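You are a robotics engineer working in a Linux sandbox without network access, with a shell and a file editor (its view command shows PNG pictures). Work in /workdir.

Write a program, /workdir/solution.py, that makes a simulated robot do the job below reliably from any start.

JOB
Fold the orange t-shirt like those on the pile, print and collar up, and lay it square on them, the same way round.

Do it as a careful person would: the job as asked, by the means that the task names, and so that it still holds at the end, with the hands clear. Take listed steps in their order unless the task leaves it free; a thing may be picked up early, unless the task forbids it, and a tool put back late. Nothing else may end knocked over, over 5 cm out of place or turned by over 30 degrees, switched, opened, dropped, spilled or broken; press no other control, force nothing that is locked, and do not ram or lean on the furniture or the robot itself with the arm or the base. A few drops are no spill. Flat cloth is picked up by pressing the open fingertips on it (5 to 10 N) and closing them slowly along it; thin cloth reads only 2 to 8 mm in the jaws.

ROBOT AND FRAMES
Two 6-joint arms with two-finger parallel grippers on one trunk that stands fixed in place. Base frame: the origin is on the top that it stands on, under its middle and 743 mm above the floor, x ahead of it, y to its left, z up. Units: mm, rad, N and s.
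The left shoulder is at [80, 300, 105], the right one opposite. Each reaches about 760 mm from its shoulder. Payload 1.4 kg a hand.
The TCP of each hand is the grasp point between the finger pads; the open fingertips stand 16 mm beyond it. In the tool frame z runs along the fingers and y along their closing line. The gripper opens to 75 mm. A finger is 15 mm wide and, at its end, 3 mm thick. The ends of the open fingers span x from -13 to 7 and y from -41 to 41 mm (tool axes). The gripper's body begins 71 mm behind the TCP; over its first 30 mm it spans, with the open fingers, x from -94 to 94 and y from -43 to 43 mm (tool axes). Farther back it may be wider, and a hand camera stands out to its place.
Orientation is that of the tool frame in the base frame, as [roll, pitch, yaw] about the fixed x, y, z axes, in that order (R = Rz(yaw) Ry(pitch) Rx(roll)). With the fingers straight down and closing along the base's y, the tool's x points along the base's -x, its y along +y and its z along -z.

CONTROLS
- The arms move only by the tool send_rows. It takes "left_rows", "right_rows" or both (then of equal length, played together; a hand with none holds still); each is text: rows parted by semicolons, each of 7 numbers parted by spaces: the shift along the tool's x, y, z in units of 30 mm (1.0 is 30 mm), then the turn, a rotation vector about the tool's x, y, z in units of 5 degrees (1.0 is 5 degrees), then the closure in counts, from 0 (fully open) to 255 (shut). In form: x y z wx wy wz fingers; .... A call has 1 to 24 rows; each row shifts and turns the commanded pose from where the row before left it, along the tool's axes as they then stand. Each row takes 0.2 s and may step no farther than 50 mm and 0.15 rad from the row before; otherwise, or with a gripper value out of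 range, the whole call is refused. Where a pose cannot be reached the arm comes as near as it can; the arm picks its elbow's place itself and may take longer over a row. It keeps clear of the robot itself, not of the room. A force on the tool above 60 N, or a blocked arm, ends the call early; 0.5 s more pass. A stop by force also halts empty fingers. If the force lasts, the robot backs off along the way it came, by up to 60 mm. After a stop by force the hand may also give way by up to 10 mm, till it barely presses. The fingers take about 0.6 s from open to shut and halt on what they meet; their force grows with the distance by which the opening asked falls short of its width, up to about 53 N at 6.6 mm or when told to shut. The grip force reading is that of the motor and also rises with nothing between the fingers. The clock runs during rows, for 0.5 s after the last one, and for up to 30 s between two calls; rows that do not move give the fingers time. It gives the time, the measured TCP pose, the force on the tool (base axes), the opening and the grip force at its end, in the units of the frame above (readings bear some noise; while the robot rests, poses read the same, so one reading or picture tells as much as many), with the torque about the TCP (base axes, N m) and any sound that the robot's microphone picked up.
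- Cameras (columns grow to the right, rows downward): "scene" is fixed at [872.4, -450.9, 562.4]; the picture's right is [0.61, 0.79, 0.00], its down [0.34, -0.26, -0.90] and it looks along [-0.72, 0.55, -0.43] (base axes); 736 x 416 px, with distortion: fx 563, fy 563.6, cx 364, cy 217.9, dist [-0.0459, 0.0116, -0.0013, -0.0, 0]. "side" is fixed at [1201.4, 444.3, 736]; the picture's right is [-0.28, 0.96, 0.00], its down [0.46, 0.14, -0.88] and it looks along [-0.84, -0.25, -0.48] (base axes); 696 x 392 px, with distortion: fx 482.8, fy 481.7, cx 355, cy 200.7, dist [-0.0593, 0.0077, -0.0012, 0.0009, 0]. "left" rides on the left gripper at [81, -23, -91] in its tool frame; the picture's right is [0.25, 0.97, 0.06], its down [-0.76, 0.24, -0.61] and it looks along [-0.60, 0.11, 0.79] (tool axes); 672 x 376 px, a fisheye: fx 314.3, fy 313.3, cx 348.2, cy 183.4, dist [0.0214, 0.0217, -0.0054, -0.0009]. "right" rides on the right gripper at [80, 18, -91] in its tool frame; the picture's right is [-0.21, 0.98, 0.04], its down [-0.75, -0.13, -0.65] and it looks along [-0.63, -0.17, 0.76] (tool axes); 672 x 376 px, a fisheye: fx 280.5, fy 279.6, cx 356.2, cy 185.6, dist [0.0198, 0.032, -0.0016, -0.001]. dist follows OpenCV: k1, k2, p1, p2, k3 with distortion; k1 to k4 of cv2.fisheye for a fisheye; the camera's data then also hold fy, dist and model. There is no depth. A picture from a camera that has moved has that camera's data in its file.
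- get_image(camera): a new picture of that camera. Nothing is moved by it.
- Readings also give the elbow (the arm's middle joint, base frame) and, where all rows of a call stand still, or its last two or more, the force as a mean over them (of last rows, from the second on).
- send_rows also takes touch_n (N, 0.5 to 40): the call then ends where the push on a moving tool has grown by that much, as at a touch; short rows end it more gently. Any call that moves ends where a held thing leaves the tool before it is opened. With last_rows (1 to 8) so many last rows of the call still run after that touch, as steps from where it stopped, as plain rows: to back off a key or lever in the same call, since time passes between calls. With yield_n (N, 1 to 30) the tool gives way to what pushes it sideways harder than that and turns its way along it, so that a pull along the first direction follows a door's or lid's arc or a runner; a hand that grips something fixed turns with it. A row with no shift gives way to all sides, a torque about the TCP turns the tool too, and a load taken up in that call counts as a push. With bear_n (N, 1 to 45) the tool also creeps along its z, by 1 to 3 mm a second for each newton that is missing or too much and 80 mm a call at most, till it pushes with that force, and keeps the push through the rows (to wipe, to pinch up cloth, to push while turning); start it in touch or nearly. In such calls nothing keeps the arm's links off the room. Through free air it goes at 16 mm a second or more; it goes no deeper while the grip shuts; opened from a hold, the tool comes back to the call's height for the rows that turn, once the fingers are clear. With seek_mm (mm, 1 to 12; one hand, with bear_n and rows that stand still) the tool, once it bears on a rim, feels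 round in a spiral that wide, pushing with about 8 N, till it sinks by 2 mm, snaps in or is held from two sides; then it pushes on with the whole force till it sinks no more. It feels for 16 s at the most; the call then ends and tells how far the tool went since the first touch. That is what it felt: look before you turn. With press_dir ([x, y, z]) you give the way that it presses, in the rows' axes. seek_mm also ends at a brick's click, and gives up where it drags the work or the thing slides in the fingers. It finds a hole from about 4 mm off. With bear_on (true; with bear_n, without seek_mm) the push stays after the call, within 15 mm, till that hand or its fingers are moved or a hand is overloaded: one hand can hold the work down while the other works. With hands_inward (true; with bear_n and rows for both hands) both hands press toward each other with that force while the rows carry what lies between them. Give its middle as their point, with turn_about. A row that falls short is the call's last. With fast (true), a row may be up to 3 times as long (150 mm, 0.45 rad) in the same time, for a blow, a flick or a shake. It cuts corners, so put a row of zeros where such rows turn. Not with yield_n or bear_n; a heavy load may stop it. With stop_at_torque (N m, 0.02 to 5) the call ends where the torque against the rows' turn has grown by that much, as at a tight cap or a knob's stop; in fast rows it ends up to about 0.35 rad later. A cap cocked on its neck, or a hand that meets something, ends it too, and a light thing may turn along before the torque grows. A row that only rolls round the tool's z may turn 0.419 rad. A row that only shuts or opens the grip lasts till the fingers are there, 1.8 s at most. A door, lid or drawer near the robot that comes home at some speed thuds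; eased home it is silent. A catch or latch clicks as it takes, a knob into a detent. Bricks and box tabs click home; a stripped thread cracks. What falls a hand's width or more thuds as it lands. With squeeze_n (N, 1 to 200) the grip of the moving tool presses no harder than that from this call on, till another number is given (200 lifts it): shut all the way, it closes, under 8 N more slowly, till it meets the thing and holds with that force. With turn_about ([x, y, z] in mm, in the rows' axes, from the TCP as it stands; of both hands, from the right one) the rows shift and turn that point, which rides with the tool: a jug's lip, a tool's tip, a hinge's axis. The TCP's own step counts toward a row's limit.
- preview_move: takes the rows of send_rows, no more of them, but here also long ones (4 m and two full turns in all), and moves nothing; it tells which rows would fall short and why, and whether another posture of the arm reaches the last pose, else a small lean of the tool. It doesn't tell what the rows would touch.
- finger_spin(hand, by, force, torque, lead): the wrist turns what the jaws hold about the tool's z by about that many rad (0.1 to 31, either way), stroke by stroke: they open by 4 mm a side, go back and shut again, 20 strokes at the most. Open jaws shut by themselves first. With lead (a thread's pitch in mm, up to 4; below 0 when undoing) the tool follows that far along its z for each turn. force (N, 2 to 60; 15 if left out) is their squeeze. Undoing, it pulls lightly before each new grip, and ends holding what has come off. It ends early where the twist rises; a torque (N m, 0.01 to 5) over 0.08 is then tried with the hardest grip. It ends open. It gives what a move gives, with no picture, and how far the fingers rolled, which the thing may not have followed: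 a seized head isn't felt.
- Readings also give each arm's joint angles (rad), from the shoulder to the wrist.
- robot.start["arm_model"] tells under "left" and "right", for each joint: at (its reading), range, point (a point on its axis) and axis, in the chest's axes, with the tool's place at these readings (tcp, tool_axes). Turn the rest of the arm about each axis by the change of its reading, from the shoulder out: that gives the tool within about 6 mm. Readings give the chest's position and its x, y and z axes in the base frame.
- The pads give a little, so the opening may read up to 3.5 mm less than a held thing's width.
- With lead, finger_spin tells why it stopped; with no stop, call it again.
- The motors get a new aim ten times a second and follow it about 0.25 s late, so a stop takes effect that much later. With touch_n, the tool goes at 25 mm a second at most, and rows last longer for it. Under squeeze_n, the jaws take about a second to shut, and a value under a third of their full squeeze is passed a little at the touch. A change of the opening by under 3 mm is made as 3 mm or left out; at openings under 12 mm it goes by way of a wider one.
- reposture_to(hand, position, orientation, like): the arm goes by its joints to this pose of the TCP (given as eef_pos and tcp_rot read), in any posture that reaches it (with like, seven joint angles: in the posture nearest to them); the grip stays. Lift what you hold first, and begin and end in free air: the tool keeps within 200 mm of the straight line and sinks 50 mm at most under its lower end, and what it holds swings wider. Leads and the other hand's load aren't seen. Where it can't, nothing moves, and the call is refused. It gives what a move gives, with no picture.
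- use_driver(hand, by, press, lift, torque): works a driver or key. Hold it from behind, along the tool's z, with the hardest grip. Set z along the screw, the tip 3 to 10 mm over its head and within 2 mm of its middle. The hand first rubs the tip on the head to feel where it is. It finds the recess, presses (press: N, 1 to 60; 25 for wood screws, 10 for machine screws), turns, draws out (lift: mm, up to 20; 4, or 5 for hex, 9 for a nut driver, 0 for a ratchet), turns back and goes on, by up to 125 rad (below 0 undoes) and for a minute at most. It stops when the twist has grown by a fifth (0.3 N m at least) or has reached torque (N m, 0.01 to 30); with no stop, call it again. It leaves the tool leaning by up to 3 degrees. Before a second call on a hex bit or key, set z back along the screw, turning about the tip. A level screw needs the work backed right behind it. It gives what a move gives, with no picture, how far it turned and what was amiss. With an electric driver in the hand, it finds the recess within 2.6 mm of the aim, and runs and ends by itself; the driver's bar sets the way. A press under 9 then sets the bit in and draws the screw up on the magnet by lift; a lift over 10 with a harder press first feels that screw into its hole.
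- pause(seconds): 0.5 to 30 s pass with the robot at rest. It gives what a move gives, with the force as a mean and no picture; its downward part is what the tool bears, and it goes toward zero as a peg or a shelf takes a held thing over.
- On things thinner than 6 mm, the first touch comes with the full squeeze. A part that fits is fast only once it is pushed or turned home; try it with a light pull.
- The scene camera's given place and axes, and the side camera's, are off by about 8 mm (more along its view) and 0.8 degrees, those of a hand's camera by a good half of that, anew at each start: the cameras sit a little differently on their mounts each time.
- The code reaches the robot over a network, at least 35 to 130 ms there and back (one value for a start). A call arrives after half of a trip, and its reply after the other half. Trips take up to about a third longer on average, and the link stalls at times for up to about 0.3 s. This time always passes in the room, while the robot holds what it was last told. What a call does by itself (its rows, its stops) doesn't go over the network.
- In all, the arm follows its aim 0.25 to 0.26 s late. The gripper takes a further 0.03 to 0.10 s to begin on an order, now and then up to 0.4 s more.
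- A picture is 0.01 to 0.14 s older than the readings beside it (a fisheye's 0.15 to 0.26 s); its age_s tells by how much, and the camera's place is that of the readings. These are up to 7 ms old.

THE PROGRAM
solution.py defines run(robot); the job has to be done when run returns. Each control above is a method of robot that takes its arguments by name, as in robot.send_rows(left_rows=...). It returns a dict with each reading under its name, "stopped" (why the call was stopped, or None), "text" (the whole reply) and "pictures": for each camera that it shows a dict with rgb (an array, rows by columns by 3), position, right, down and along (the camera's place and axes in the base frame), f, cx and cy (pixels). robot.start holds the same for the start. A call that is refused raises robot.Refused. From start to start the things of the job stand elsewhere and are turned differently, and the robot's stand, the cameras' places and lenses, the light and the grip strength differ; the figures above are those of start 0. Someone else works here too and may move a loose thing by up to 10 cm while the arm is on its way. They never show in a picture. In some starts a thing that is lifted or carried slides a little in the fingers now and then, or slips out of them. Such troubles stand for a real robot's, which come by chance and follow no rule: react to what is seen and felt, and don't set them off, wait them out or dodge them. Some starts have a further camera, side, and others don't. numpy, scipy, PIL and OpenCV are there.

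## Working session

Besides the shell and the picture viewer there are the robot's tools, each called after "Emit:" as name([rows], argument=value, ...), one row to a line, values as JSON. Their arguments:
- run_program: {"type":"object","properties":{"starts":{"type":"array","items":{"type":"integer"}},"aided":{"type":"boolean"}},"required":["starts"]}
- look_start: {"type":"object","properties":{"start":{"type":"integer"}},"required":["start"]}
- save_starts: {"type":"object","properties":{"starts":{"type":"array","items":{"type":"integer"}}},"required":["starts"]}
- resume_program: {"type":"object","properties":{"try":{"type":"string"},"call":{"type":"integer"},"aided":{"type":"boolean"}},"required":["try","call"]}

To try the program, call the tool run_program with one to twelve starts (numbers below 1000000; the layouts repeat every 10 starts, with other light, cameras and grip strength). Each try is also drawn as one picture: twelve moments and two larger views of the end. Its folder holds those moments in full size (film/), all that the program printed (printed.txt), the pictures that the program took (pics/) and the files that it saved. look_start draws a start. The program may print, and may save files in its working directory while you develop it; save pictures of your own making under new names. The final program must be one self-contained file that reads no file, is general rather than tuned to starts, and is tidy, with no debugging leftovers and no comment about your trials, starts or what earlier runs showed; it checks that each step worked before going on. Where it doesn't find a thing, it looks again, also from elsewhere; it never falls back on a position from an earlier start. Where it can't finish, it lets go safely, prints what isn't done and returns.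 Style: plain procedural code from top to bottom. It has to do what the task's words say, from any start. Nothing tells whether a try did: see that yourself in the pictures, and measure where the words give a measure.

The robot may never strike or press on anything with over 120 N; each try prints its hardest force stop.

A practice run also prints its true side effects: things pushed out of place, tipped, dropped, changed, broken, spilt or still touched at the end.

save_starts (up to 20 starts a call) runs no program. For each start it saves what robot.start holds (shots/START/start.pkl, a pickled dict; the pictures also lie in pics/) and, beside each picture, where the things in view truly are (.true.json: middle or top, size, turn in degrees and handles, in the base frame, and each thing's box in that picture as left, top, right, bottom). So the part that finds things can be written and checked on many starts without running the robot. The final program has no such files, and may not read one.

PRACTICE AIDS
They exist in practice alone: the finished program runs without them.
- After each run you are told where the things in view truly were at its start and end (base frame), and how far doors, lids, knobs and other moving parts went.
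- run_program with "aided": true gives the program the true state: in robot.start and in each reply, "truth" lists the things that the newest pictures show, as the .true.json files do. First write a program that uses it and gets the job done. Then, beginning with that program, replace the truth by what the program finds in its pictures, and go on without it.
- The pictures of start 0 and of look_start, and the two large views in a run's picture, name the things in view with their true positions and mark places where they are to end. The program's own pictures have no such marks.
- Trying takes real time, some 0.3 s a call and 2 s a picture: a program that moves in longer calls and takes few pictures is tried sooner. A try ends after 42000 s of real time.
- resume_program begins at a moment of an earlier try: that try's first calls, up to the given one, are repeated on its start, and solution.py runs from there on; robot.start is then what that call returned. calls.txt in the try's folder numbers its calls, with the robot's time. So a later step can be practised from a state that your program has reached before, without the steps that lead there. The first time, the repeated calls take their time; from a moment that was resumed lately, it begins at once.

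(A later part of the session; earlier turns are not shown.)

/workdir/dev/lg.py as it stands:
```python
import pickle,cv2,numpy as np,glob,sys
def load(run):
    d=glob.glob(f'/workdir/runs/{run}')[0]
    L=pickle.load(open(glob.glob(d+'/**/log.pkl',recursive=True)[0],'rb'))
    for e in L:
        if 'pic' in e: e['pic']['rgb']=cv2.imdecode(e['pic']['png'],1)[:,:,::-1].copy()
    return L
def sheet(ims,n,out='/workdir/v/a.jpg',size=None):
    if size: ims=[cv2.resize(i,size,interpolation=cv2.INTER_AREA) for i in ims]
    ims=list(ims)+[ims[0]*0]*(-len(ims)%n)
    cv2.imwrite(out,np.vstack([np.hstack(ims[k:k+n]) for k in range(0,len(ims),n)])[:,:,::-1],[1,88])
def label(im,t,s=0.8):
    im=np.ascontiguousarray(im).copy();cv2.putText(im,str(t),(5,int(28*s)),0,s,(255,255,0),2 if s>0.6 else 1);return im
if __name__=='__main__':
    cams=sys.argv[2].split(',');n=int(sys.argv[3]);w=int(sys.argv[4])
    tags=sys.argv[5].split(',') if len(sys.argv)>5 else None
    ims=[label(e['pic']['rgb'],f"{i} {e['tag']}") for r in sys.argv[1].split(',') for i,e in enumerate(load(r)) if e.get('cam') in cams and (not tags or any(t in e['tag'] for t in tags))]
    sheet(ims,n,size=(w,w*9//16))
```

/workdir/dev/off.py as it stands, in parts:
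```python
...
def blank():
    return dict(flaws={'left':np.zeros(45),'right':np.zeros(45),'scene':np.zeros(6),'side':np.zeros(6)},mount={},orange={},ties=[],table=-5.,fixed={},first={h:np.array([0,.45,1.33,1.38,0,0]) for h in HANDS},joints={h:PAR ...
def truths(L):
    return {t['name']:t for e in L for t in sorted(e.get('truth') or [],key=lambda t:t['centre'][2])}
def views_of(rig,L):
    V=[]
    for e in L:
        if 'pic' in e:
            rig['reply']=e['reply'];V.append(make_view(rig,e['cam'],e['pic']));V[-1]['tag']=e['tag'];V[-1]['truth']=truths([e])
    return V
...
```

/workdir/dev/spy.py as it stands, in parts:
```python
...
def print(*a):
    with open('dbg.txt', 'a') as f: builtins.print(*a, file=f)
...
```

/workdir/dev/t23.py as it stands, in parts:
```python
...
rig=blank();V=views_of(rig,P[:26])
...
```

```bash
cd /workdir && cat src/g_stack.py; echo ------; cat dev/e9.py dev/w.py dev/mk.py dev/ed.py; cat dev/L.sh
```

```text
# ---------------------------------------------------------------- carrying the folded shirt to the pile

SCOOP_TILT = 1.24


def scoop_pose(rig, hold, packet, height, opening=0.0, back=0.0, along=0.0, steep=0.0):
    """Fingertips and tool axes for a hold on the packet's collar end, with the lower finger so high over the table.

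    From its place under the packet, that finger stands `back` along itself and `along` the packet; steep tips it forward.
    """
    out = packet["angle"] + hold["skew"]
    R = turn(np.r_[left_of(heading(out)), 0] * SCOOP_TILT) @ tool_axes(out + hold["flip"])
    R = turn(np.r_[left_of(heading(packet["angle"])), 0] * -steep) @ R
    lower = np.r_[spot(packet, hold["at"] + [along, 0]) + back * heading(out), rig["table"] + 3 + height]
    return lower + R[:, 1] * np.sign(R[2, 1]) * opening / 2, R


def scoop_way(rig, hold, packet, stops, force=0.0):
    """A way through stops that each give the arguments of scoop_pose."""
    hand = hold["hand"]
    return [(pressing(hand, joints_for(rig, hand, *scoop_pose(rig, hold, packet, *stop), level=300 * (stop[1] > 0)), force), stop[1]) for stop in stops]


def laying_stops(rig, hold):
    """The stops that set the hanging fold on the pile's far end, and from there lead the collar down in an arc."""
    top, hang = rig["pile"]["top"], hold["hang"]
    stops = [(top + hang + 30, 0, 0, 25 - hang - K["drag"], K["steep"])]
    for t in np.linspace(0.95, 0, 7):
        along = (25 - hang) * (1 - np.cos(t * np.pi / 2)) - K["drag"] * t
        stops.append((top + 6 + (hang - 12) * np.sin(t * np.pi / 2), 0, 0, along, K["flat"] + min(2 * t, 1) * (K["steep"] - K["flat"])))
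    return stops


def leaving_stops(rig):
    """The stops that open the fingers over the pile and draw them out."""
    return [(rig["pile"]["top"] + height, opening, back, 0, K["flat"])
            for height, opening, back in ((4, 25, 0), (1, 50, 0), (0, 60, 10), (0, 60, 35), (2, 60, 60), (8, 60, 85), (16, 60, 105), (80, 60, 105))]


def choose_hold(rig, packet):
    """The hand, and the way in which it takes the packet at its collar end, that suit the pile's place best."""
    cleared = {**rig, "free": depth_in(morph((rig["free"] > 0) | pile_part(rig, PLAN, BOARD_RIM + 15), cv2.MORPH_CLOSE, 4), PLAN["step"])}

    def cost(hold):
        stops = laying_stops(rig, hold)[::7] + leaving_stops(rig)[-2:-1]
        q = inverse(hold["hand"], *map(np.array, zip(*(scoop_pose(rig, hold, rig["pile"], *stop) for stop in stops))))
        return ((overreach(q, 0.03) / [0.15, 0.05, 0.2]) ** 2).sum() + 0.3 * crowding(cleared, arm_balls(hold["hand"], q)).sum() + 4 * hold["skew"] ** 2

    length = packet["size"][0]
    holds = [{"hand": hand, "flip": flip, "skew": skew, "hang": length - K["depth"] * np.cos(skew),
              "at": np.array([length / 2 - K["depth"] * np.cos(skew), -15 * np.sin(skew)])}
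             for hand, flip, skew in itertools.product(HANDS, (0, np.pi), np.linspace(-0.8, 0.8, 17))]
    for hold in holds: hold["cost"] = cost(hold)
    return min(holds, key=cost)


def scoop_grips(rig, hold, packet):
    """The grip that slides one finger under the packet, and the other hand's, which keeps the packet from sliding off."""
    poses = [scoop_pose(rig, hold, packet, *stop) for stop in ((20, 75, K["depth"] + 25), (20, 75, 40), (20, 75, 0), (80, 0, 0))]
    under = make_grip([tip for tip, _ in poses], 75, (poses[0][1][None], np.zeros(1)))
    at = np.r_[spot(packet, (30 - packet["size"][0] / 2, 0)), rig["table"] + 8]
    return [{**under, "hand": hold["hand"], "thickness": 3.0}, make_grip([at], 70, pinch_axes(packet["angle"] + np.pi / 2, (-0.4, 0, 0.4)))]


def scoop(rig, hold, packet, plan):
    """Slides one finger under the packet and shuts the other on it. Tells whether the whole packet is held."""
    hand, other, start = hold["hand"], OTHER[hold["hand"]], K["depth"] + 25
    down = scoop_way(rig, hold, packet, [(height, 75, start) for height in (70, 40, 18, 6)])
    pin = [(pressing(other, joints_for(rig, other, plan[other]["tips"][0] + height * UP, plan[other]["R"], level=300), force), 70)
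           for height, force in ((100, 0), (50, 0), (15, 0), (0, K["pin"]))]
    under = scoop_way(rig, hold, packet, [(0, 75, back) for back in (start + 0.1, *np.linspace(start, -K["deeper"], 13), 0.1)], 2.0)
    shut = scoop_way(rig, hold, packet, [(4, 60), (9, 45), (14, 30), (18, 15), (20, 0), (20.1, 0), (20.2, 0)])
    if approach(rig, {hand: down[0][0], other: pin[0][0]}, {hand: 75, other: 70}):
        if all(follow(rig, ways) for ways in ({other: pin}, {hand: down + under}, {other: pin[::-1]}, {hand: shut})) and holding(rig, {hand: plan[hand]}):
            return True
    rig["failed"].append(plan)
    follow(rig, {hand: scoop_way(rig, hold, packet, [(10, 75, back) for back in (0, 0.1, start / 2, start)])} if rig["opening"][hand] < 75 else {hand: down[2:3]})
    rise(rig, plan)
    return False


def carry(rig, hold, packet):
    """Lifts the packet and carries it to over the pile's far end."""
    hand, height = hold["hand"], hold["hang"] + 105
    travel(rig, {OTHER[hand]: parked(rig, OTHER[hand])})
    way = scoop_way(rig, hold, packet, [(60, 0, 0, 0, K["steep"] / 2), (110, 0, 0, 0, K["steep"]), (height, 0, 0, 0, K["steep"])])
    for q in np.linspace(way[-1][0], scoop_way(rig, hold, rig["pile"], laying_stops(rig, hold)[:1])[0][0], 11)[1:-1]:
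        tip, R = tip_pose(rig, hand, q)
        way.append((joints_for(rig, hand, np.r_[tip[:2], rig["table"] + height], R, q), 0))
    return follow(rig, {hand: way}, 0.7)


def lay(rig, hold):
    """Lays the packet on the pile and slides the finger out."""
    follow(rig, {hold["hand"]: scoop_way(rig, hold, rig["pile"], laying_stops(rig, hold))}, 0.5)
    follow(rig, {hold["hand"]: scoop_way(rig, hold, rig["pile"], leaving_stops(rig))}, 0.7)


def stack(rig, packet):
    hold = choose_hold(rig, packet)
    for _ in range(4):
        packet, plan = make_room(rig, packet, lambda placed: scoop_grips(rig, hold, placed), see_packet)
        if scoop(rig, hold, packet, plan):
            break
        packet = see_packet(rig, packet)
    carry(rig, hold, packet)
    lay(rig, hold)
    return see_folded(rig, rig["pile"]["centre"], rig["pile"]["top"] + 28, rig["pile"]["top"] + 3)
------

def main(rig):
    pop_variant(); K.update(P)
    stack(rig, fold_half(rig, fold_sides(rig, find_things(rig))))
    travel(rig, {h: parked(rig, h) for h in HANDS})

def bare(t): return {k: v for k, v in t.items() if k != 'chart'}
def brief(t): return t and '(%d,%d) %d' % (*t['centre'], np.degrees(wrap(t['angle']))) + ''.join(' %s %s' % (k, np.round(t[k], 2)) for k in ('scale', 'covered', 'size', 'top', 'peak', 'beyond', 'print') if k in t)
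def mark(rig, tag, **more):
    rig['reply'] = rig['robot'].pause(seconds=0.5)
    if 'pile' in rig: rig['pile'] = bare(rig['pile'])
    checkpoint(rig, tag, **{k: bare(v) for k, v in more.items()}); LOG[-1]['clock'] = rig['reply']['clock']
def hook(name, before=None, after=None):
    f = globals()[name]
    def g(*a, **k):
        if before: before(*a, **k)
        r = f(*a, **k)
        if after: after(r, *a, **k)
        return r
    globals()[name] = g
STAGE = ['flat']
def facts(tag):
    print('   ', tag, [(t['centre'], t.get('top_z')) for t in (LOG[-1].get('truth') or []) if 't-shirt' in t['name']])
def stage(n): STAGE[0] = TAG[0] = n
def saw(s, rig, *a):
    if not s: return print('saw nothing')
    keep_map(s['chart'], STAGE[0], [spot(s, s['outline'])] + ([spot(rig['pile'], rig['pile']['outline'])[[0, 1, -2, -1]]] if STAGE[0] == 'laid' else [])); say(rig, STAGE[0] + ' seen', []); print('   ', brief(s))
    if 'sides' in s: print('    edges', [[int(edge_from(s, (v, 0), (0, d))[1]) for v in (-180, -100, 0, 80, 150)] for d in (-1, 1)])
def chosen(p, rig, plans, limit):
    print('choose %.1f limit %.1f' % (plans[0][0], limit), p and ([round(c, 1) for c, x in plans if x is p], {h: (g['tips'][0][:2].round(), g['R'][:, 1], g['R'][:, 2]) for h, g in p.items()}))
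hook('see_shirt', after=saw); hook('see_folded', after=saw); hook('choose', after=chosen)
hook('find_pile', lambda *a: stage('pile'), lambda *a: stage('flat'))
hook('best_place', after=lambda r, *a: print('best place %.1f' % r[0], brief(r[1])[:16]))
hook('slide', lambda *a: stage('slid'), lambda r, rig, *a: print('slide', r))
hook('pinch', after=lambda r, rig, plan: say(rig, 'pinch %s' % r, plan))
hook('lead', after=lambda r, rig, plan, *a: (say(rig, 'lead %s' % r, plan), snap(rig, 'lead', ['scene', 'side']) if P.get('pics') else 0))
hook('fold', lambda *a: stage('fold'))
hook('choose_hold', after=lambda r, *a: print('hold', r))
hook('scoop', lambda rig, h, p, *a: mark(rig, 'scoop', packet=p), lambda r, rig, h, *a: (say(rig, 'scooped', [h['hand']]), snap(rig, 'scooped', ['scene', 'side', h['hand']]), facts('scooped')))
hook('carry', after=lambda r, rig, h, *a: (say(rig, 'above', [h['hand']]), snap(rig, 'above', [h['hand'], 'scene', 'side'])))
hook('lay', after=lambda r, rig, h, *a: (say(rig, 'laid', [h['hand']]), stage('laid')))
hook('fold_sides', lambda rig, s: mark(rig, 'flat', shirt=s))
hook('fold_half', lambda rig, s: mark(rig, 'strip', shirt=s))
hook('stack', lambda rig, p: mark(rig, 'packet', packet=p))
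import sys,glob,json,os,pickle,zlib,base64
keys={tuple(int(round(v)) for v in json.load(open(f))['position']):int(f.split('/')[3]) for f in glob.glob('/workdir/shots/*/pics/000_scene.json')}
text=''.join(open(f).read() for f in sorted(glob.glob('/workdir/src/*.py')))
names=[a for a in sys.argv[1:] if '=' not in a];o=dict(a.split('=',1) for a in sys.argv[1:] if '=' in a)
if names:
    text+=''.join(open(f'/workdir/dev/{n}.py').read() for n in ['spy']+names)+f'\nKEYS={keys}\n'
    cks=[]
    for c in filter(None,o.pop('ck','').split(',')):
        run,tag=c.split(':');L=pickle.load(open(f'/workdir/runs/{run}/log.pkl','rb'))
        i=[k for k,e in enumerate(L) if 'state' in e and tag in (e['tag'],str(e['call']))][-1]
        th={t['name']:t for e in L[:i] for t in sorted(e.get('truth') or [],key=lambda t:t['centre'][2])}
        cks.append({'clock':[e['reply']['clock'] for e in L[:i] if 'reply' in e][-1],**L[i],'truth':th})
    text+='CKS=%r\nP=%r\n'%(base64.b85encode(zlib.compress(pickle.dumps(cks))),{k:eval(v) for k,v in o.items()})
open('/workdir/solution.py','w').write(text)
import re,glob
def find(pat):
    f=[p for p in sorted(glob.glob('/workdir/src/*.py')) if pat in open(p).read()]; assert len(f)==1,(pat[:70],f); return f[0]
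def sub(old,new):
    path=find(old);s=open(path).read(); assert s.count(old)==1,(path,old[:60],s.count(old)); open(path,'w').write(s.replace(old,new))
def fn(name,new):
    path=find('def %s('%name);s=open(path).read()
    m=re.search(r'^def %s\(.*\n(?:(?:[ \t].*)?\n)*?(?=\n*(?:\S|\Z))'%name,s,re.M); assert m,name
    open(path,'w').write(s[:m.start()]+new.strip('\n')+'\n'+s[m.end():] if new.strip() else (s[:m.start()]+s[m.end():].lstrip('\n')).rstrip('\n')+'\n')
# L.sh RUN START [from-pattern] [lines]
sed -n "/${3:-variant}/,\$p" /workdir/runs/$1_start$2/dbg.txt | grep -v "None \['stops so far" | sed 's/array//g;s/np.float64//g;s/out of reach, approached as far as the arm can//g;s/  */ /g;s/\. / /g;s/(\[/[/g;s/\])/]/g' | cut -c1-${W:-220} | head -${4:-40}
```

```bash
cd /workdir && cat dev/spy.py dev/off.py dev/res.py dev/maps.py dev/crop.py dev/fin.py dev/cat.sh; nproc; free -g; df -h /workdir | tail -1; ls runs | tail -15
```

```text
import time, pickle, builtins
T0 = time.time()
LOG = []
TAG = ['']
TRUTH = {}
def print(*a):
    with open('dbg.txt', 'a') as f: builtins.print(*a, file=f)
np.set_printoptions(precision=2, suppress=True, linewidth=200)
class Spy:
    def __init__(s, robot):
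        s.r = robot; s.start = robot.start; s.Refused = robot.Refused; s.last = robot.start; s.n = 0
        s.note(s.start)
        for c, p in s.start.get('pictures', {}).items(): s.keep(c, p, s.start)
    def note(s, r):
        for t in sorted(r.get('truth') or [], key=lambda t: t['centre'][2]): TRUTH[t['name']] = t
    def keep(s, c, p, r):
        p = dict(p); p['png'] = cv2.imencode('.jpg', np.asarray(p.pop('rgb'))[:, :, ::-1], [1, 97, cv2.IMWRITE_JPEG_SAMPLING_FACTOR, cv2.IMWRITE_JPEG_SAMPLING_FACTOR_444])[1]
        e = dict(tag=TAG[0], cam=c, pic=p, truth=r.get('truth'), call=s.n, reply={k: v for k, v in s.last.items() if k not in ('pictures', 'text', 'truth')})
        LOG.append(e)
    def __getattr__(s, name):
        def call(**k):
            r = getattr(s.r, name)(**k); s.n += 1; s.note(r)
            if name == 'get_image': s.keep(k['camera'], r['pictures'][k['camera']], r)
            elif name != 'preview_move':
                s.last = r
                notes = [l for l in r['text'].split('\n') if not l.startswith(('left_', 'right_', 'chest', 'clock')) and 'allow a turn' not in l and 'stops so far' not in l]
                if (notes and name == 'send_rows') or r['stopped']: print('NOTE', s.n, name, r['stopped'], notes)
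            return r
        return call
def dump(rig=None):
    if rig: LOG.append(dict(tag='rig', rig={k: v for k, v in rig.items() if k in ('flaws', 'mount', 'orange', 'table', 'fixed')}))
    pickle.dump(LOG, open('log.pkl', 'wb'))
def snap(rig, tag, cams=('scene', 'side')):
    old = TAG[0]; TAG[0] = tag
    for c in cams:
        try: rig['robot'].get_image(camera=c)
        except Exception as e: print('no pic', c)
    TAG[0] = old
def say(rig, tag, hands=HANDS):
    r = rig['reply']; TAG[0] = tag
    print('== %s call %d clock %.1f real %.0f' % (tag, rig['robot'].n, r['clock'], time.time() - T0))
    for h in hands:
        q = read_joints(r, h); tip = tip_pose(rig, h, q)[0]
        print('   ', h, tip.round(1), 'off', (tip - tip_pose(rig, h, rig['joints'][h])[0]).round(1), 'q', q, 'F', r[h + '_ft_force'], 'w', r[h + '_gripper_width'])
def variant(robot):
    return KEYS.get(tuple(np.round(robot.start['pictures']['scene']['position']).astype(int).tolist()), -1)
def run(robot):
    rig = make_rig(Spy(robot))
    try: main(rig)
    except Exception:
        import traceback; print(traceback.format_exc()); builtins.print(traceback.format_exc()[-150:])
    dump(rig)
def keep_map(chart, tag, lines=()):
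    LOG.append(dict(tag=tag, map=dict(corner=chart['grid']['corner'], step=chart['grid']['step'], cloth=np.packbits(chart['cloth']), height=chart['height'].astype('u1'),
        rgb=cv2.imencode('.jpg', chart['rgb'].astype('u1'), [1, 92])[1]), lines=[np.array(l) for l in lines], things=dict(TRUTH)))
def checkpoint(rig, tag, **more):
    import copy
    st = {k: copy.deepcopy(v) for k, v in rig.items() if k not in ('robot', 'reply')}
    LOG.append(dict(tag=tag, call=rig['robot'].n, state=st, more=more)); print('CHECKPOINT', tag, rig['robot'].n)
def restore(rig):
    import zlib, base64
    cks = pickle.loads(zlib.decompress(base64.b85decode(CKS)))
    ck = min(cks, key=lambda c: abs(c['clock'] - rig['reply']['clock']))
    rig.update(ck['state']); rig.setdefault('failed', []); TRUTH.update(ck['truth']); print('restored', ck['tag'], ck['call'], P)
    return ck['more']
def pop_variant():
    import fcntl
    with open('/workdir/dev/queue.txt', 'r+') as f:
        fcntl.flock(f, fcntl.LOCK_EX); lines = f.read().split('\n'); f.seek(0); f.truncate(); f.write('\n'.join(lines[1:]))
    P.update(eval('dict(%s)' % lines[0])); print('variant', P)
import sys,time,glob
from lg import load,sheet,label
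for f in sorted(glob.glob('/workdir/src/*.py')): exec(compile(open(f).read(),f,'exec'))
np.set_printoptions(precision=2,suppress=True,linewidth=200)
def blank():
    return dict(flaws={'left':np.zeros(45),'right':np.zeros(45),'scene':np.zeros(6),'side':np.zeros(6)},mount={},orange={},ties=[],table=-5.,fixed={},first={h:np.array([0,.45,1.33,1.38,0,0]) for h in HANDS},joints={h:PARKED.copy() for h in HANDS})
def truths(L):
    return {t['name']:t for e in L for t in sorted(e.get('truth') or [],key=lambda t:t['centre'][2])}
def views_of(rig,L):
    V=[]
    for e in L:
        if 'pic' in e:
            rig['reply']=e['reply'];V.append(make_view(rig,e['cam'],e['pic']));V[-1]['tag']=e['tag'];V[-1]['truth']=truths([e])
    return V
def px(grid,p): return tuple(((np.array(p[:2])-grid['corner'])/grid['step']).round().astype(int)[::-1].tolist())
def up(im): return np.ascontiguousarray(im[::-1,::-1])
import pickle
def calibrated(s):
    L=load(f'007_start{s}');rig,plays=pickle.load(open(f'/tmp/cal{s}.pkl','rb'));rig.update({k:blank()[k] for k in ('fixed','first','joints')});V=views_of(rig,L)
    for v,p in zip(V,plays): v['play']=p;place_view(rig,v)
    return rig,V,truths(L)
import sys,re
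from off import *
# res.py RUN:starts ncols width [rows: p=packet on table, l=laid, h=height] : in the pile's frame, collar up
run,starts=sys.argv[1].split(':');n=int(sys.argv[2]);w=int(sys.argv[3]);rows=sys.argv[4] if len(sys.argv)>4 else 'pl'
if not starts: starts=','.join(sorted([d.split('start')[1] for d in glob.glob(f'/workdir/runs/{run}_*')],key=lambda s:(int(s)%10,int(s))))
def draw(e,c,a,layer='rgb',lo=0):
    m=e['map'];rgb=cv2.imdecode(m['rgb'],1);k=len(rgb)
    if layer=='h': rgb=(cv2.applyColorMap(np.clip((m['height']-float(lo))*255./50,0,255).astype('u1'),cv2.COLORMAP_TURBO)[:,:,::-1]*np.unpackbits(m['cloth'])[:k*k].reshape(k,k,1)).astype('u1')
    g=np.linspace(140,-140,w);xy=spot({'centre':c,'angle':a,'scale':1},np.stack(np.meshgrid(g,g,indexing='ij'),-1))
    p=((xy-m['corner'])/m['step']).astype('f4');im=cv2.remap(rgb,p[...,1],p[...,0],cv2.INTER_CUBIC)
    f=lambda u,v:(int((140-v)/280*w),int((140-u)/280*w));cv2.rectangle(im,f(97,83),f(-97,-83),(0,255,255),1);return im
ims=[]
for s in starts.split(','):
    L=load(f'{run}_start{s}');M=[e for e in L if 'map' in e];txt=open(f'/workdir/runs/{run}_start{s}/dbg.txt').read()
    laid=[e for e in M if e['tag']=='laid'];pk=[e for e in M if e['tag'] not in('laid','pile') and len(e['lines'][0])==12]
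    col=[];z=np.zeros((w,w,3),'u1');info=''
    if 'p' in rows:
        if pk: l=pk[-1]['lines'][0];a=angle_of(l[1]-l[0]);col.append(draw(pk[-1],(l[0]+l[-1]+l[3]+l[-4])/4,a))
        else: col.append(z)
    if laid:
        T=laid[-1]['things'];l=laid[-1]['lines'][1];a0=angle_of(l[1]-l[0]);b=T['shirt board'];a=np.radians(b['yaw']+90);a+=np.pi*(abs(wrap(a-a0))>2);c=np.array(T['folded club t-shirt']['centre'][:2])
        o=T['orange club t-shirt'];P={'centre':c,'angle':a,'scale':1};info='off %s top %d'%(local_of(P,o['centre'][:2]).round().astype(int),o['top_z']-T['folded club t-shirt']['top_z'])
    for r in rows.replace('p',''): col.append(draw(laid[-1],c,a,'rgb' if r=='l' else 'h',50) if laid else z)
    ims.append(label(np.vstack(col),s,.6))
    print(s,*re.findall(r'variant \{(.*)\}',txt),'skew',*['%.1f'%float(x) for x in re.findall(r"'skew': (?:np.float64\()?([-\d.e]*)",txt)],info,'w',*re.findall(r'== scooped.*\n.* w (.*)',txt),'fails',txt.count('pinch False'),txt.count('lead False'),'notes',txt.count('NOTE'),*re.findall(r'(?:Unfinished|Error): (.*)',txt))
sheet(ims,n)
import sys,cv2,numpy as np
from lg import load,sheet,label
def draw(e,name,w,top=60,half=None):
    m=e['map'];rgb=cv2.imdecode(m['rgb'],1);n=len(rgb);cloth=np.unpackbits(m['cloth'])[:n*n].reshape(n,n)
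    for l in e['lines']:
        p=((l.reshape(-1,2)-m['corner'])/m['step'])[:,::-1].round().astype('i4')
        if len(p)==1: cv2.circle(rgb,tuple(p[0].tolist()),3,(0,255,255),-1)
        else: cv2.polylines(rgb,[p],True,(0,255,255),1)
    hm=(cv2.applyColorMap(np.clip(m['height']*255./top,0,255).astype('u1'),cv2.COLORMAP_TURBO)[:,:,::-1]*cloth[...,None]).astype('u1')
    k=max(0,int(n/2-half/m['step'])) if half else 0
    f=lambda i:cv2.resize(np.ascontiguousarray(i[::-1,::-1][k:n-k,k:n-k]),(w,w),interpolation=cv2.INTER_AREA)
    return label(f(rgb),name+' '+e['tag'],.55),f(hm)
if __name__=='__main__':
    run,starts=sys.argv[1].split(':');n=int(sys.argv[2]);w=int(sys.argv[3]);tags=sys.argv[4].split(',') if len(sys.argv)>4 and sys.argv[4] else None
    o=dict(a.split('=') for a in sys.argv[5:]);ims=[]
    for s in starts.split(','):
        for e in load(f'{run}_start{s}'):
            if 'map' in e and (not tags or any(t in e['tag'] for t in tags)):
                a,b=draw(e,s,w,float(o.get('top',60)),float(o.get('half',0)));ims.append(np.vstack([a,b]) if o.get('h','1')=='1' else a)
    sheet(ims,n,o.get('out','/workdir/v/a.jpg'))
import sys
from off import *
# crop.py RUN:starts tags ncols width : crops of fixed cameras around the shirt's true place, hand cameras whole
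run,starts=sys.argv[1].split(':');tags=sys.argv[2].split(',');n=int(sys.argv[3]);w=int(sys.argv[4]);cams=sys.argv[5].split(',') if len(sys.argv)>5 else ['left','right','scene','side']
half=float(sys.argv[6]) if len(sys.argv)>6 else 190
ims=[]
for s in starts.split(','):
    last=None
    for e in load(f'{run}_start{s}'):
        for t in e.get('truth') or []:
            if t['name'].startswith('orange'): last=np.array(t['centre'],float)
        if 'pic' in e and e['cam'] in cams and any(e['tag']==t or (t[-1]=='*' and e['tag'].startswith(t[:-1])) for t in tags):
            p=e['pic'];im=p['rgb']
            if e['cam'] not in HANDS:
                v={'lens':p,'place':np.array(p['position'],float),'axes':np.column_stack([p['right'],p['down'],p['along']])}
                u,vv=project(v,last[None]);r=half*p['f']/np.linalg.norm(last-v['place']);k=w/2/r
                im=cv2.warpAffine(im,np.array([[k,0,w/2-k*u[0]],[0,k,w*.35-k*vv[0]]]),(w,int(w*.7)),flags=cv2.INTER_CUBIC)
            else:
                m=int((im.shape[1]-im.shape[0]/.7)/2);im=cv2.resize(im[:,m:-m],(w,int(w*.7)),interpolation=cv2.INTER_AREA)
            ims.append(label(im,f"{s} {e['tag']}",.55))
sheet(ims,n)
import sys
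from lg import *
# fin.py RUN_startN,... ncols : last hand-camera views, cropped
ims=[]
for r in sys.argv[1].split(','):
    L=[e for e in load(r) if e.get('cam') in ('left','right') and e['tag'].startswith(sys.argv[3] if len(sys.argv)>3 else 'laid')]
    for e in [L[k] for k in map(int,(sys.argv[4] if len(sys.argv)>4 else '0,1,2').split(',')) if k<len(L)]:
        ims.append(label(cv2.resize(e['pic']['rgb'][:260,200:500],(330,286)),r.replace('_start',':'),.55))
sheet(ims,int(sys.argv[2]))
# cat.sh "cmd1" "cmd2" ... : stacks the sheets that the commands make
cd /workdir/dev; export OMP_NUM_THREADS=1; k=0
for c in "$@"; do python $c && cp ../v/a.jpg /tmp/part$k.jpg; k=$((k+1)); done
python - <<X
import cv2,numpy as np
ims=[cv2.imread(f'/tmp/part{k}.jpg') for k in range($k)];w=max(i.shape[1] for i in ims)
cv2.imwrite('/workdir/v/a.jpg',np.vstack([np.pad(i,((0,0),(0,w-i.shape[1]),(0,0))) for i in ims]))
X
2
               total        used        free      shared  buff/cache   available
Mem:               3           0           3           0           0           3
Swap:              0           0           0
/dev/vda        252G  4.9G   77G   6% /
043_start18
044_start18
045_start18
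046_start1
046_start11
046_start12
046_start14
046_start17
046_start18
046_start2
046_start21
046_start28
046_start4
046_start7
046_start8
```

```bash
cd /workdir/dev && cat t23.py; cat > t24.py <<'E'
from off import *
L=load('046_start28');rig=blank();rig.update([e for e in L if 'rig' in e][-1]['rig'])
V=views_of(rig,L)
for k,v in enumerate(V[:40]): print(k,v['camera'],v['tag'],v['place'].round())
print([ (t['name'],t['centre']) for t in truths(L).values()])
E
python t24.py; bash L.sh 046 28 variant 30
```

```text
from off import *
L=load(sys.argv[1]);R=[e for e in L if e['tag']=='rig'][0]['rig'];print(R['table'],R['orange'])
P=[e for e in L if 'pic' in e];print([(e['cam'][0],e['call']) for e in P[:34]])
rig=blank();V=views_of(rig,P[:26])
ims=[]
for v in V[:24]:
    im=v['rgb'].copy();im[v['cloth']>0]=im[v['cloth']>0]//2+[0,0,120];ims.append(cv2.resize(im,(300,168)))
sheet(ims,6)
0 scene  [818. -74. 780.]
1 right  [ 321. -273.  218.]
2 left  [323. 277. 217.]
3 side  [ 234. -468.  744.]
4 left  [371. 242. 428.]
5 left  [290.  86. 429.]
6 right  [308.  33. 429.]
7 right  [201.  93. 430.]
8 right  [351.  55. 254.]
9 right  [238.  34. 232.]
10 right  [237.  24. 241.]
11 right  [212. 173. 259.]
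12 right  [264. 152. 408.]
13 right  [368.  82. 417.]
14 left  [369. 236. 429.]
15 left  [294.  85. 431.]
16 left  [387. 254. 262.]
17 left  [297. 194. 249.]
18 left  [218. 216. 252.]
19 left  [278.  76. 263.]
20 left  [350.  99. 394.]
21 left  [409. 252. 401.]
22 scene  [818. -74. 780.]
23 side  [ 234. -468.  744.]
24 left pile [336.  82. 324.]
25 left pile [375. 165. 316.]
26 left pile [399. 222. 325.]
27 left pile [274.  34. 311.]
28 left pile [335. 113. 303.]
29 left pile [369. 162. 312.]
30 left pile seen [506. 245. 438.]
31 left pile seen [505. 379. 436.]
32 left pile seen [362. 116. 324.]
33 left pile seen [390. 205. 319.]
34 left pile seen [406. 265. 326.]
35 left pile seen [242.   3. 317.]
36 left pile seen [309.  71. 306.]
37 left pile seen [348. 115. 315.]
38 left pile seen [360. 150. 307.]
39 left pile seen [382. 265. 295.]
[('orange club t-shirt', [321.0, 184.0, -6.0]), ('shirt board', [583.0, 411.0, -2.0]), ('folded club t-shirt', [587.0, 413.0, 33.0]), ('shirt basket', [332.0, 605.0, 25.0])]
variant {'steep': 0.0, 'flat': 0.0, 'deeper': 12}
== pile seen call 76 clock 82.7 real 123
 (232,156) 0 scale 1.0 size [220.24 236.94] top 29.9 peak 33.09 beyond 90.65 print -87.75
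== pile seen call 109 clock 117.8 real 182
 (229,185) 56 scale 1.0 size [12.43 96.11] top 32.06 peak 40.49 beyond 146.38 print -175.5
== pile seen call 142 clock 152.7 real 225
 (267,186) -53 scale 1.0 size [250.93 194.09] top 28.51 peak 30.58 beyond 120.03 print -29.25
== pile seen call 175 clock 186.8 real 266
 (311,121) 10 scale 1.0 size [ 12.96 111.57] top 29.44 peak 31.76 beyond 183.47 print -290.25
== pile seen call 214 clock 226.9 real 315
 (581,417) 170 scale 1.0 size [192.11 173.43] top 52.54 peak 56.88 beyond 15.71 print 2929.5
== flat seen call 253 clock 274.3 real 370
 (195,339) -47 scale 0.0 covered 1.0
 edges [[-258, -258, -258, -258, -258], [258, 258, 258, 258, 258]]
CHECKPOINT flat 254
Traceback (most recent call last):
 File "solution.py", line 1519, in run
 try: main(rig)
 ~~~~^^^^^
 File "solution.py", line 1583, in main
 stack(rig, fold_half(rig, fold_sides(rig, find_things(rig))))
 ~~~~~~~~~~^^^^^^^^^^^^^^^^^^^^^^^
 File "solution.py", line 1552, in g
 r = f(*a, **k)
 File "solution.py", line 1341, in fold_sides
 first = min((1, -1), key=lambda side: best_place(rig, shirt, lambda placed: side_grips(rig, placed, side))[0]
 File "solution.py", line 1341, in <lambda>
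 first = min((1, -1), key=lambda side: best_place(rig, shirt, lambda placed: side_grips(rig, placed, side))[0]
 ~~~~~~~~~~^^^^^^^^^^^^^^^^^^^^^^^^^^^^^^^^^^^^^^^^^^^^^^^^^^^^^^^^^^
 File "solution.py", line 1552, in g
```

```bash
cd /workdir/dev && W=170 bash L.sh 046 2 variant 45; for s in 1 4 7 8 11 14 17 18 21; do echo "--$s"; grep -A1 "best place\|seen call" ../runs/046_start$s/dbg.txt | grep "best place\|scale" | sed 's/scale.*covered/c/;s/scale.*//;s/best place/ ->/' | tr '\n' ' ' | cut -c1-700; echo; done; python maps.py 046:2 5 300 flat,slid,fold,lead
```

```text
variant {'steep': 0.3, 'flat': 0.15, 'hemline': -2, 'cuffline': 4}
== pile seen call 67 clock 73.2 real 119
 (614,240) 149 scale 1.0 size [196.88 170.78] top 52.64 peak 55.9 beyond 11.52 print 2922.75
== flat seen call 79 clock 86.5 real 149
 (292,84) -43 scale 1.0 covered 0.99
 edges [[-151, -151, -151, -227, -157], [149, 149, 151, 223, 157]]
CHECKPOINT flat 80
best place 4.5 (232,4) -83 scal
best place 3.7 (272,-15) 136 sc
best place 3.7 (272,-15) 136 sc
choose 16.0 limit 2.6 None
choose 0.4 limit 4.0 [(0.4)], {'left': ([434., 88.], [ 0.71, -0.71, 0 ], [ 0.14, 0.14, -0.98]), 'right': ([150., 82.], [0.38, 0.92, 0 ], [ 0., 0., -1.])})
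NOTE 83 send_rows stopped in row 3 (left hand): the arm was blocked (arm near the other arm); the commanded pose is now the measured one ['stopped in row 3 (left hand): t
slide 0.0
== slid seen call 99 clock 119.7 real 211
 (292,84) -43 scale 1.0 covered 0.98
 edges [[-151, -151, -151, -227, -155], [149, 151, 149, 225, 155]]
best place 3.8 (272,-15) 136 sc
choose 16.6 limit 3.7 None
choose 3.0 limit 4.0 [(3.2)], {'left': ([434., 87.], [ 0.92, -0.38, 0 ], [ 0.08, 0.18, -0.98]), 'right': ([150., 82.], [0.71, 0.71, 0 ], [-0.14, 0.14, -0.98])})
slide 1.0
== slid seen call 120 clock 155.0 real 576
 (271,-17) 133 scale 1.0 covered 0.84
 edges [[-151, -147, -171, -161, -43], [149, 151, 153, 203, 109]]
best place 1.8 (271,2) 133 scal
choose 0.9 limit 5.1 [(0.9)], {'left': ([321., 138.], [0.72, 0.69, 0 ], [ 0.27, -0.28, -0.92]), 'right': ([485., -54.], [-0.72, -0.69, 0 ], [ 0.27, -0.28, -0.92])})
== pinch False call 126 clock 169.2 real 671
 left [324.3 142.5 -2.3] off [21.4 -7.9 15.6] q [-0.5 0.04 2.28 0.47 0.11 0.2 ] F [0.5, 1.6, 8.7] w 0.0
 right [487.6 -48.7 -12.3] off [20.4 6.9 32 ] q [ 0.76 0.9 1.11 1.08 0.38 -1.65] F [1.4, 3.0, 8.1] w 2.4
== fold seen call 140 clock 184.7 real 721
 (287,-26) 129 scale 1.0 covered 0.84
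 edges [[-19, -149, -135, -195, -79], [129, 141, 151, 217, 157]]
best place 0.7 (307,73) 139 sca
choose 0.4 limit -7.4 None
choose 0.0 limit 4.0 [(0.0)], {'left': ([217., 58.], [-0.38, 0.92, 0 ], [ 0., 0., -1.]), 'right': ([ 359., -111.], [-1., 0., 0.], [ 0., 0., -1.])})
slide 1.0
== slid seen call 159 clock 211.0 real 872
 (306,48) 143 scale 1.0 covered 0.83
 edges [[0, -153, -153, -185, -107], [0, 119, 135, 225, 161]]
best place 0.4 (306,48) 143 sca
choose 0.4 limit 1.7 None
choose 0.0 limit 4.0 [(0.0)], {'left': ([218., 114.], [1., 0., 0.], [ 0., 0., -1.]), 'right': ([396., -17.], [-0.71, 0.71, 0 ], [ 0., 0., -1.])})
slide 1.0
== slid seen call 187 clock 241.7 real 1031
 (293,62) 143 scale 1.0 covered 0.81
--1
    (427,578) 174      (309,246) -5 c 0.99  -> 1.2 (289,-13) -95 sc  -> 2.0 (309,6) 104 scal  -> 1.2 (289,-13) -95 sc     (294,-11) -100 c 0.97  -> 0.0 (294,-11) -100 s     (312,-12) -101 c 0.94  -> 1.9 (312,-72) 128 sc     (315,-76) 126 c 0.92  -> 0.6 (295,23) 106 sca     (329,-69) 126 c 0.88  -> 3.7 (329,-89) -163 s     (333,-100) -162 c 0.87  -> 3.0 (333,-100) -162      (425,-67) 20   -> 1.0 (365,-147) 80 sc     (363,-139) 84   -> 0.1 (363,-139) 84 sc     (430,570) 175  

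--4
    (669,-140) 123      (324,-62) 97 c 0.98  -> 1.8 (304,37) -132 sc  -> 1.6 (284,-42) 87 sca  -> 1.6 (284,-42) 87 sca     (282,-40) 85 c 0.98  -> 0.7 (282,0) 95      (292,-45) 84 c 0.98  -> 1.6 (272,-5) -125 sc     (271,-5) -121 c 0.97  -> 0.2 (271,-5) -121 sc     (281,-5) -119 c 0.95  -> 3.9 (321,-5) 150 sca     (332,-2) 150 c 0.94  -> 3.0 (332,-2) 150 sca     (418,-54) -37   -> 3.4 (358,-134) 132 s     (368,-136) 130   -> 1.0 (328,163) -169 s     (346,34) 172   -> 0.7 (326,134) -167 s     (664,-143) 125  

--7
    (585,-298) 81      (321,-138) 88 c 0.98  -> 2.3 (281,1) -91 scal  -> 0.7 (301,21) 98 scal  -> 0.7 (301,21) 98 scal     (302,19) 101 c 0.97  -> 0.0 (302,19) 101 sca     (312,19) 101 c 0.96  -> 1.4 (272,0) -128 sca     (273,0) -128 c 0.94  -> 0.1 (273,0) -128 sca     (285,-4) -126 c 0.93  -> 3.3 (345,15) -166 sc     (346,15) -169 c 0.93  -> 3.0 (346,-4) -159 sc     (349,-6) -158 c 0.93  -> 2.6 (349,-6) -158 sc     (446,29) 21   -> 3.5 (426,109) 141 sc     (430,110) 144   -> 0.9 (310,150) -165 s     (316,145) -162   -> 0.1 (316,145) -162 s     (581,-302) 77  

--8
    (586,421) 169      (326,183) 146 c 0.99  -> 4.8 (286,63) 156 sca  -> 3.1 (246,83) 116 sca  -> 3.1 (246,83) 116 sca     (247,83) 113 c 0.97  -> 2.2 (247,83) 113 sca     (258,81) 112 c 0.94  -> 3.3 (278,121) -137 s     (280,127) -136 c 0.92  -> 1.2 (280,127) -136 s     (265,141) -136 c 0.95  -> 1.3 (285,141) -136 s     (280,146) -136 c 0.91  -> 1.3 (280,146) -136 s     (295,165) -135 c 0.93  -> 1.3 (295,145) -135 s     (303,158) -134 c 0.89  -> 4.3 (343,118) 165 sc     (347,114) 165 c 0.87  -> 3.4 (347,114) 165 sc     (442,90) -13   -> 1.3 (242,-269) 66 sc     (247,-262) 72   -> 0.5 (227,-262) 72 sc     (231,-262) 71   -> 0.1 (231,-262) 71 sc     (588,414) -177  

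--11
    (422,579) 171      (309,244) -5 c 0.99  -> 1.2 (289,-15) -95 sc  -> 2.0 (309,4) 104 scal  -> 1.2 (289,-15) -95 sc     (296,-13) -100 c 0.96  -> 0.6 (296,-53) -100 s     (308,-13) -101 c 0.96  -> 1.4 (288,-33) 128 sc     (283,-34) 126 c 0.92  -> 0.6 (283,-34) 126 sc     (298,-32) 126 c 0.88  -> 3.4 (338,-32) 146 sc     (337,-31) 149 c 0.88  -> 3.0 (337,-31) 149 sc     (419,-77) -29   -> 1.4 (319,-77) 70 sca     (324,-75) 71   -> 0.4 (324,-75) 71 sca     (436,572) 174  

--14
    (669,-139) 122      (323,-62) 97 c 0.98  -> 1.8 (303,37) -132 sc  -> 1.1 (263,17) 97 scal  -> 1.1 (263,17) 97 scal     (265,17) 97 c 0.97  -> 0.1 (265,17) 97 scal     (275,16) 98 c 0.97  -> 1.7 (275,-3) -121 sc     (274,-13) -122 c 0.93  -> 0.0 (274,-13) -122 s     (284,-14) -120 c 0.94  -> 3.5 (324,65) -150 sc     (325,68) -154 c 0.93  -> 3.0 (325,68) -154 sc     (413,106) 25   -> 2.8 (413,246) 165 sc     (416,247) 164   -> 0.9 (336,267) -175 s     (656,-130) 125  

--17
    (584,-303) 75      (321,-137) 89 c 0.98  -> 2.1 (281,2) -90 scal  -> 0.7 (301,22) 99 scal  -> 0.7 (301,22) 99 scal     (304,16) 101 c 0.97  -> 0.0 (304,16) 101 sca     (313,16) 101 c 0.97  -> 1.4 (273,-3) -128 sc     (269,-2) -129 c 0.93  -> 0.2 (269,-2) -129 sc     (280,-6) -127 c 0.93  -> 3.5 (360,73) 162 sca     (360,76) 160 c 0.9  -> 2.8 (360,56) 160 sca     (450,44) -21   -> 2.8 (410,104) -141 s     (410,106) -142   -> 0.6 (370,106) -142 s     (583,-295) 77  

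--18
    (585,418) 172      (326,182) 146 c 0.98  -> 5.0 (246,102) -123 s  -> 3.6 (266,22) 136 sca  -> 3.6 (266,22) 136 sca     (266,25) 134 c 0.98  -> 2.7 (266,5) 144 scal     (275,32) 133 c 0.95  -> 2.1 (295,132) -136 s     (297,135) -133 c 0.93  -> 1.2 (277,155) -133 s     (304,129) -133 c 0.93  -> 4.4 (344,49) -143 sc     (345,52) -145 c 0.93  -> 3.9 (345,32) -145 sc     (343,32) -144 c 0.94  -> 3.7 (343,32) -144 sc     (348,10) -143 c 0.93  -> 4.3 (328,10) -143 sc     (427,65) 37   -> 1.2 (207,-214) 87 sc     (210,-204) 93   -> 0.6 (210,-204) 93 sc     (605,414) 169  

--21
    (422,578) 174      (307,246) -4 c 0.98  -> 1.2 (287,6) -94 scal  -> 2.0 (287,6) 95   -> 1.2 (287,6) -94 scal     (291,6) -101 c 0.97  -> 0.4 (291,6) -101 sca     (305,5) -101 c 0.98  -> 1.4 (285,-34) 118 sc     (282,-40) 116 c 0.97  -> 0.5 (282,0) 116 scal     (294,-38) 116 c 0.93  -> 3.6 (334,-58) -163 s     (344,-65) -162 c 0.94  -> 3.0 (344,-65) -162 s     (446,-38) 17   -> 0.9 (406,-98) 77 sca     (404,-93) 80   -> 0.1 (404,-93) 80 sca     (433,577) 171  
```

View /workdir/v/a.jpg

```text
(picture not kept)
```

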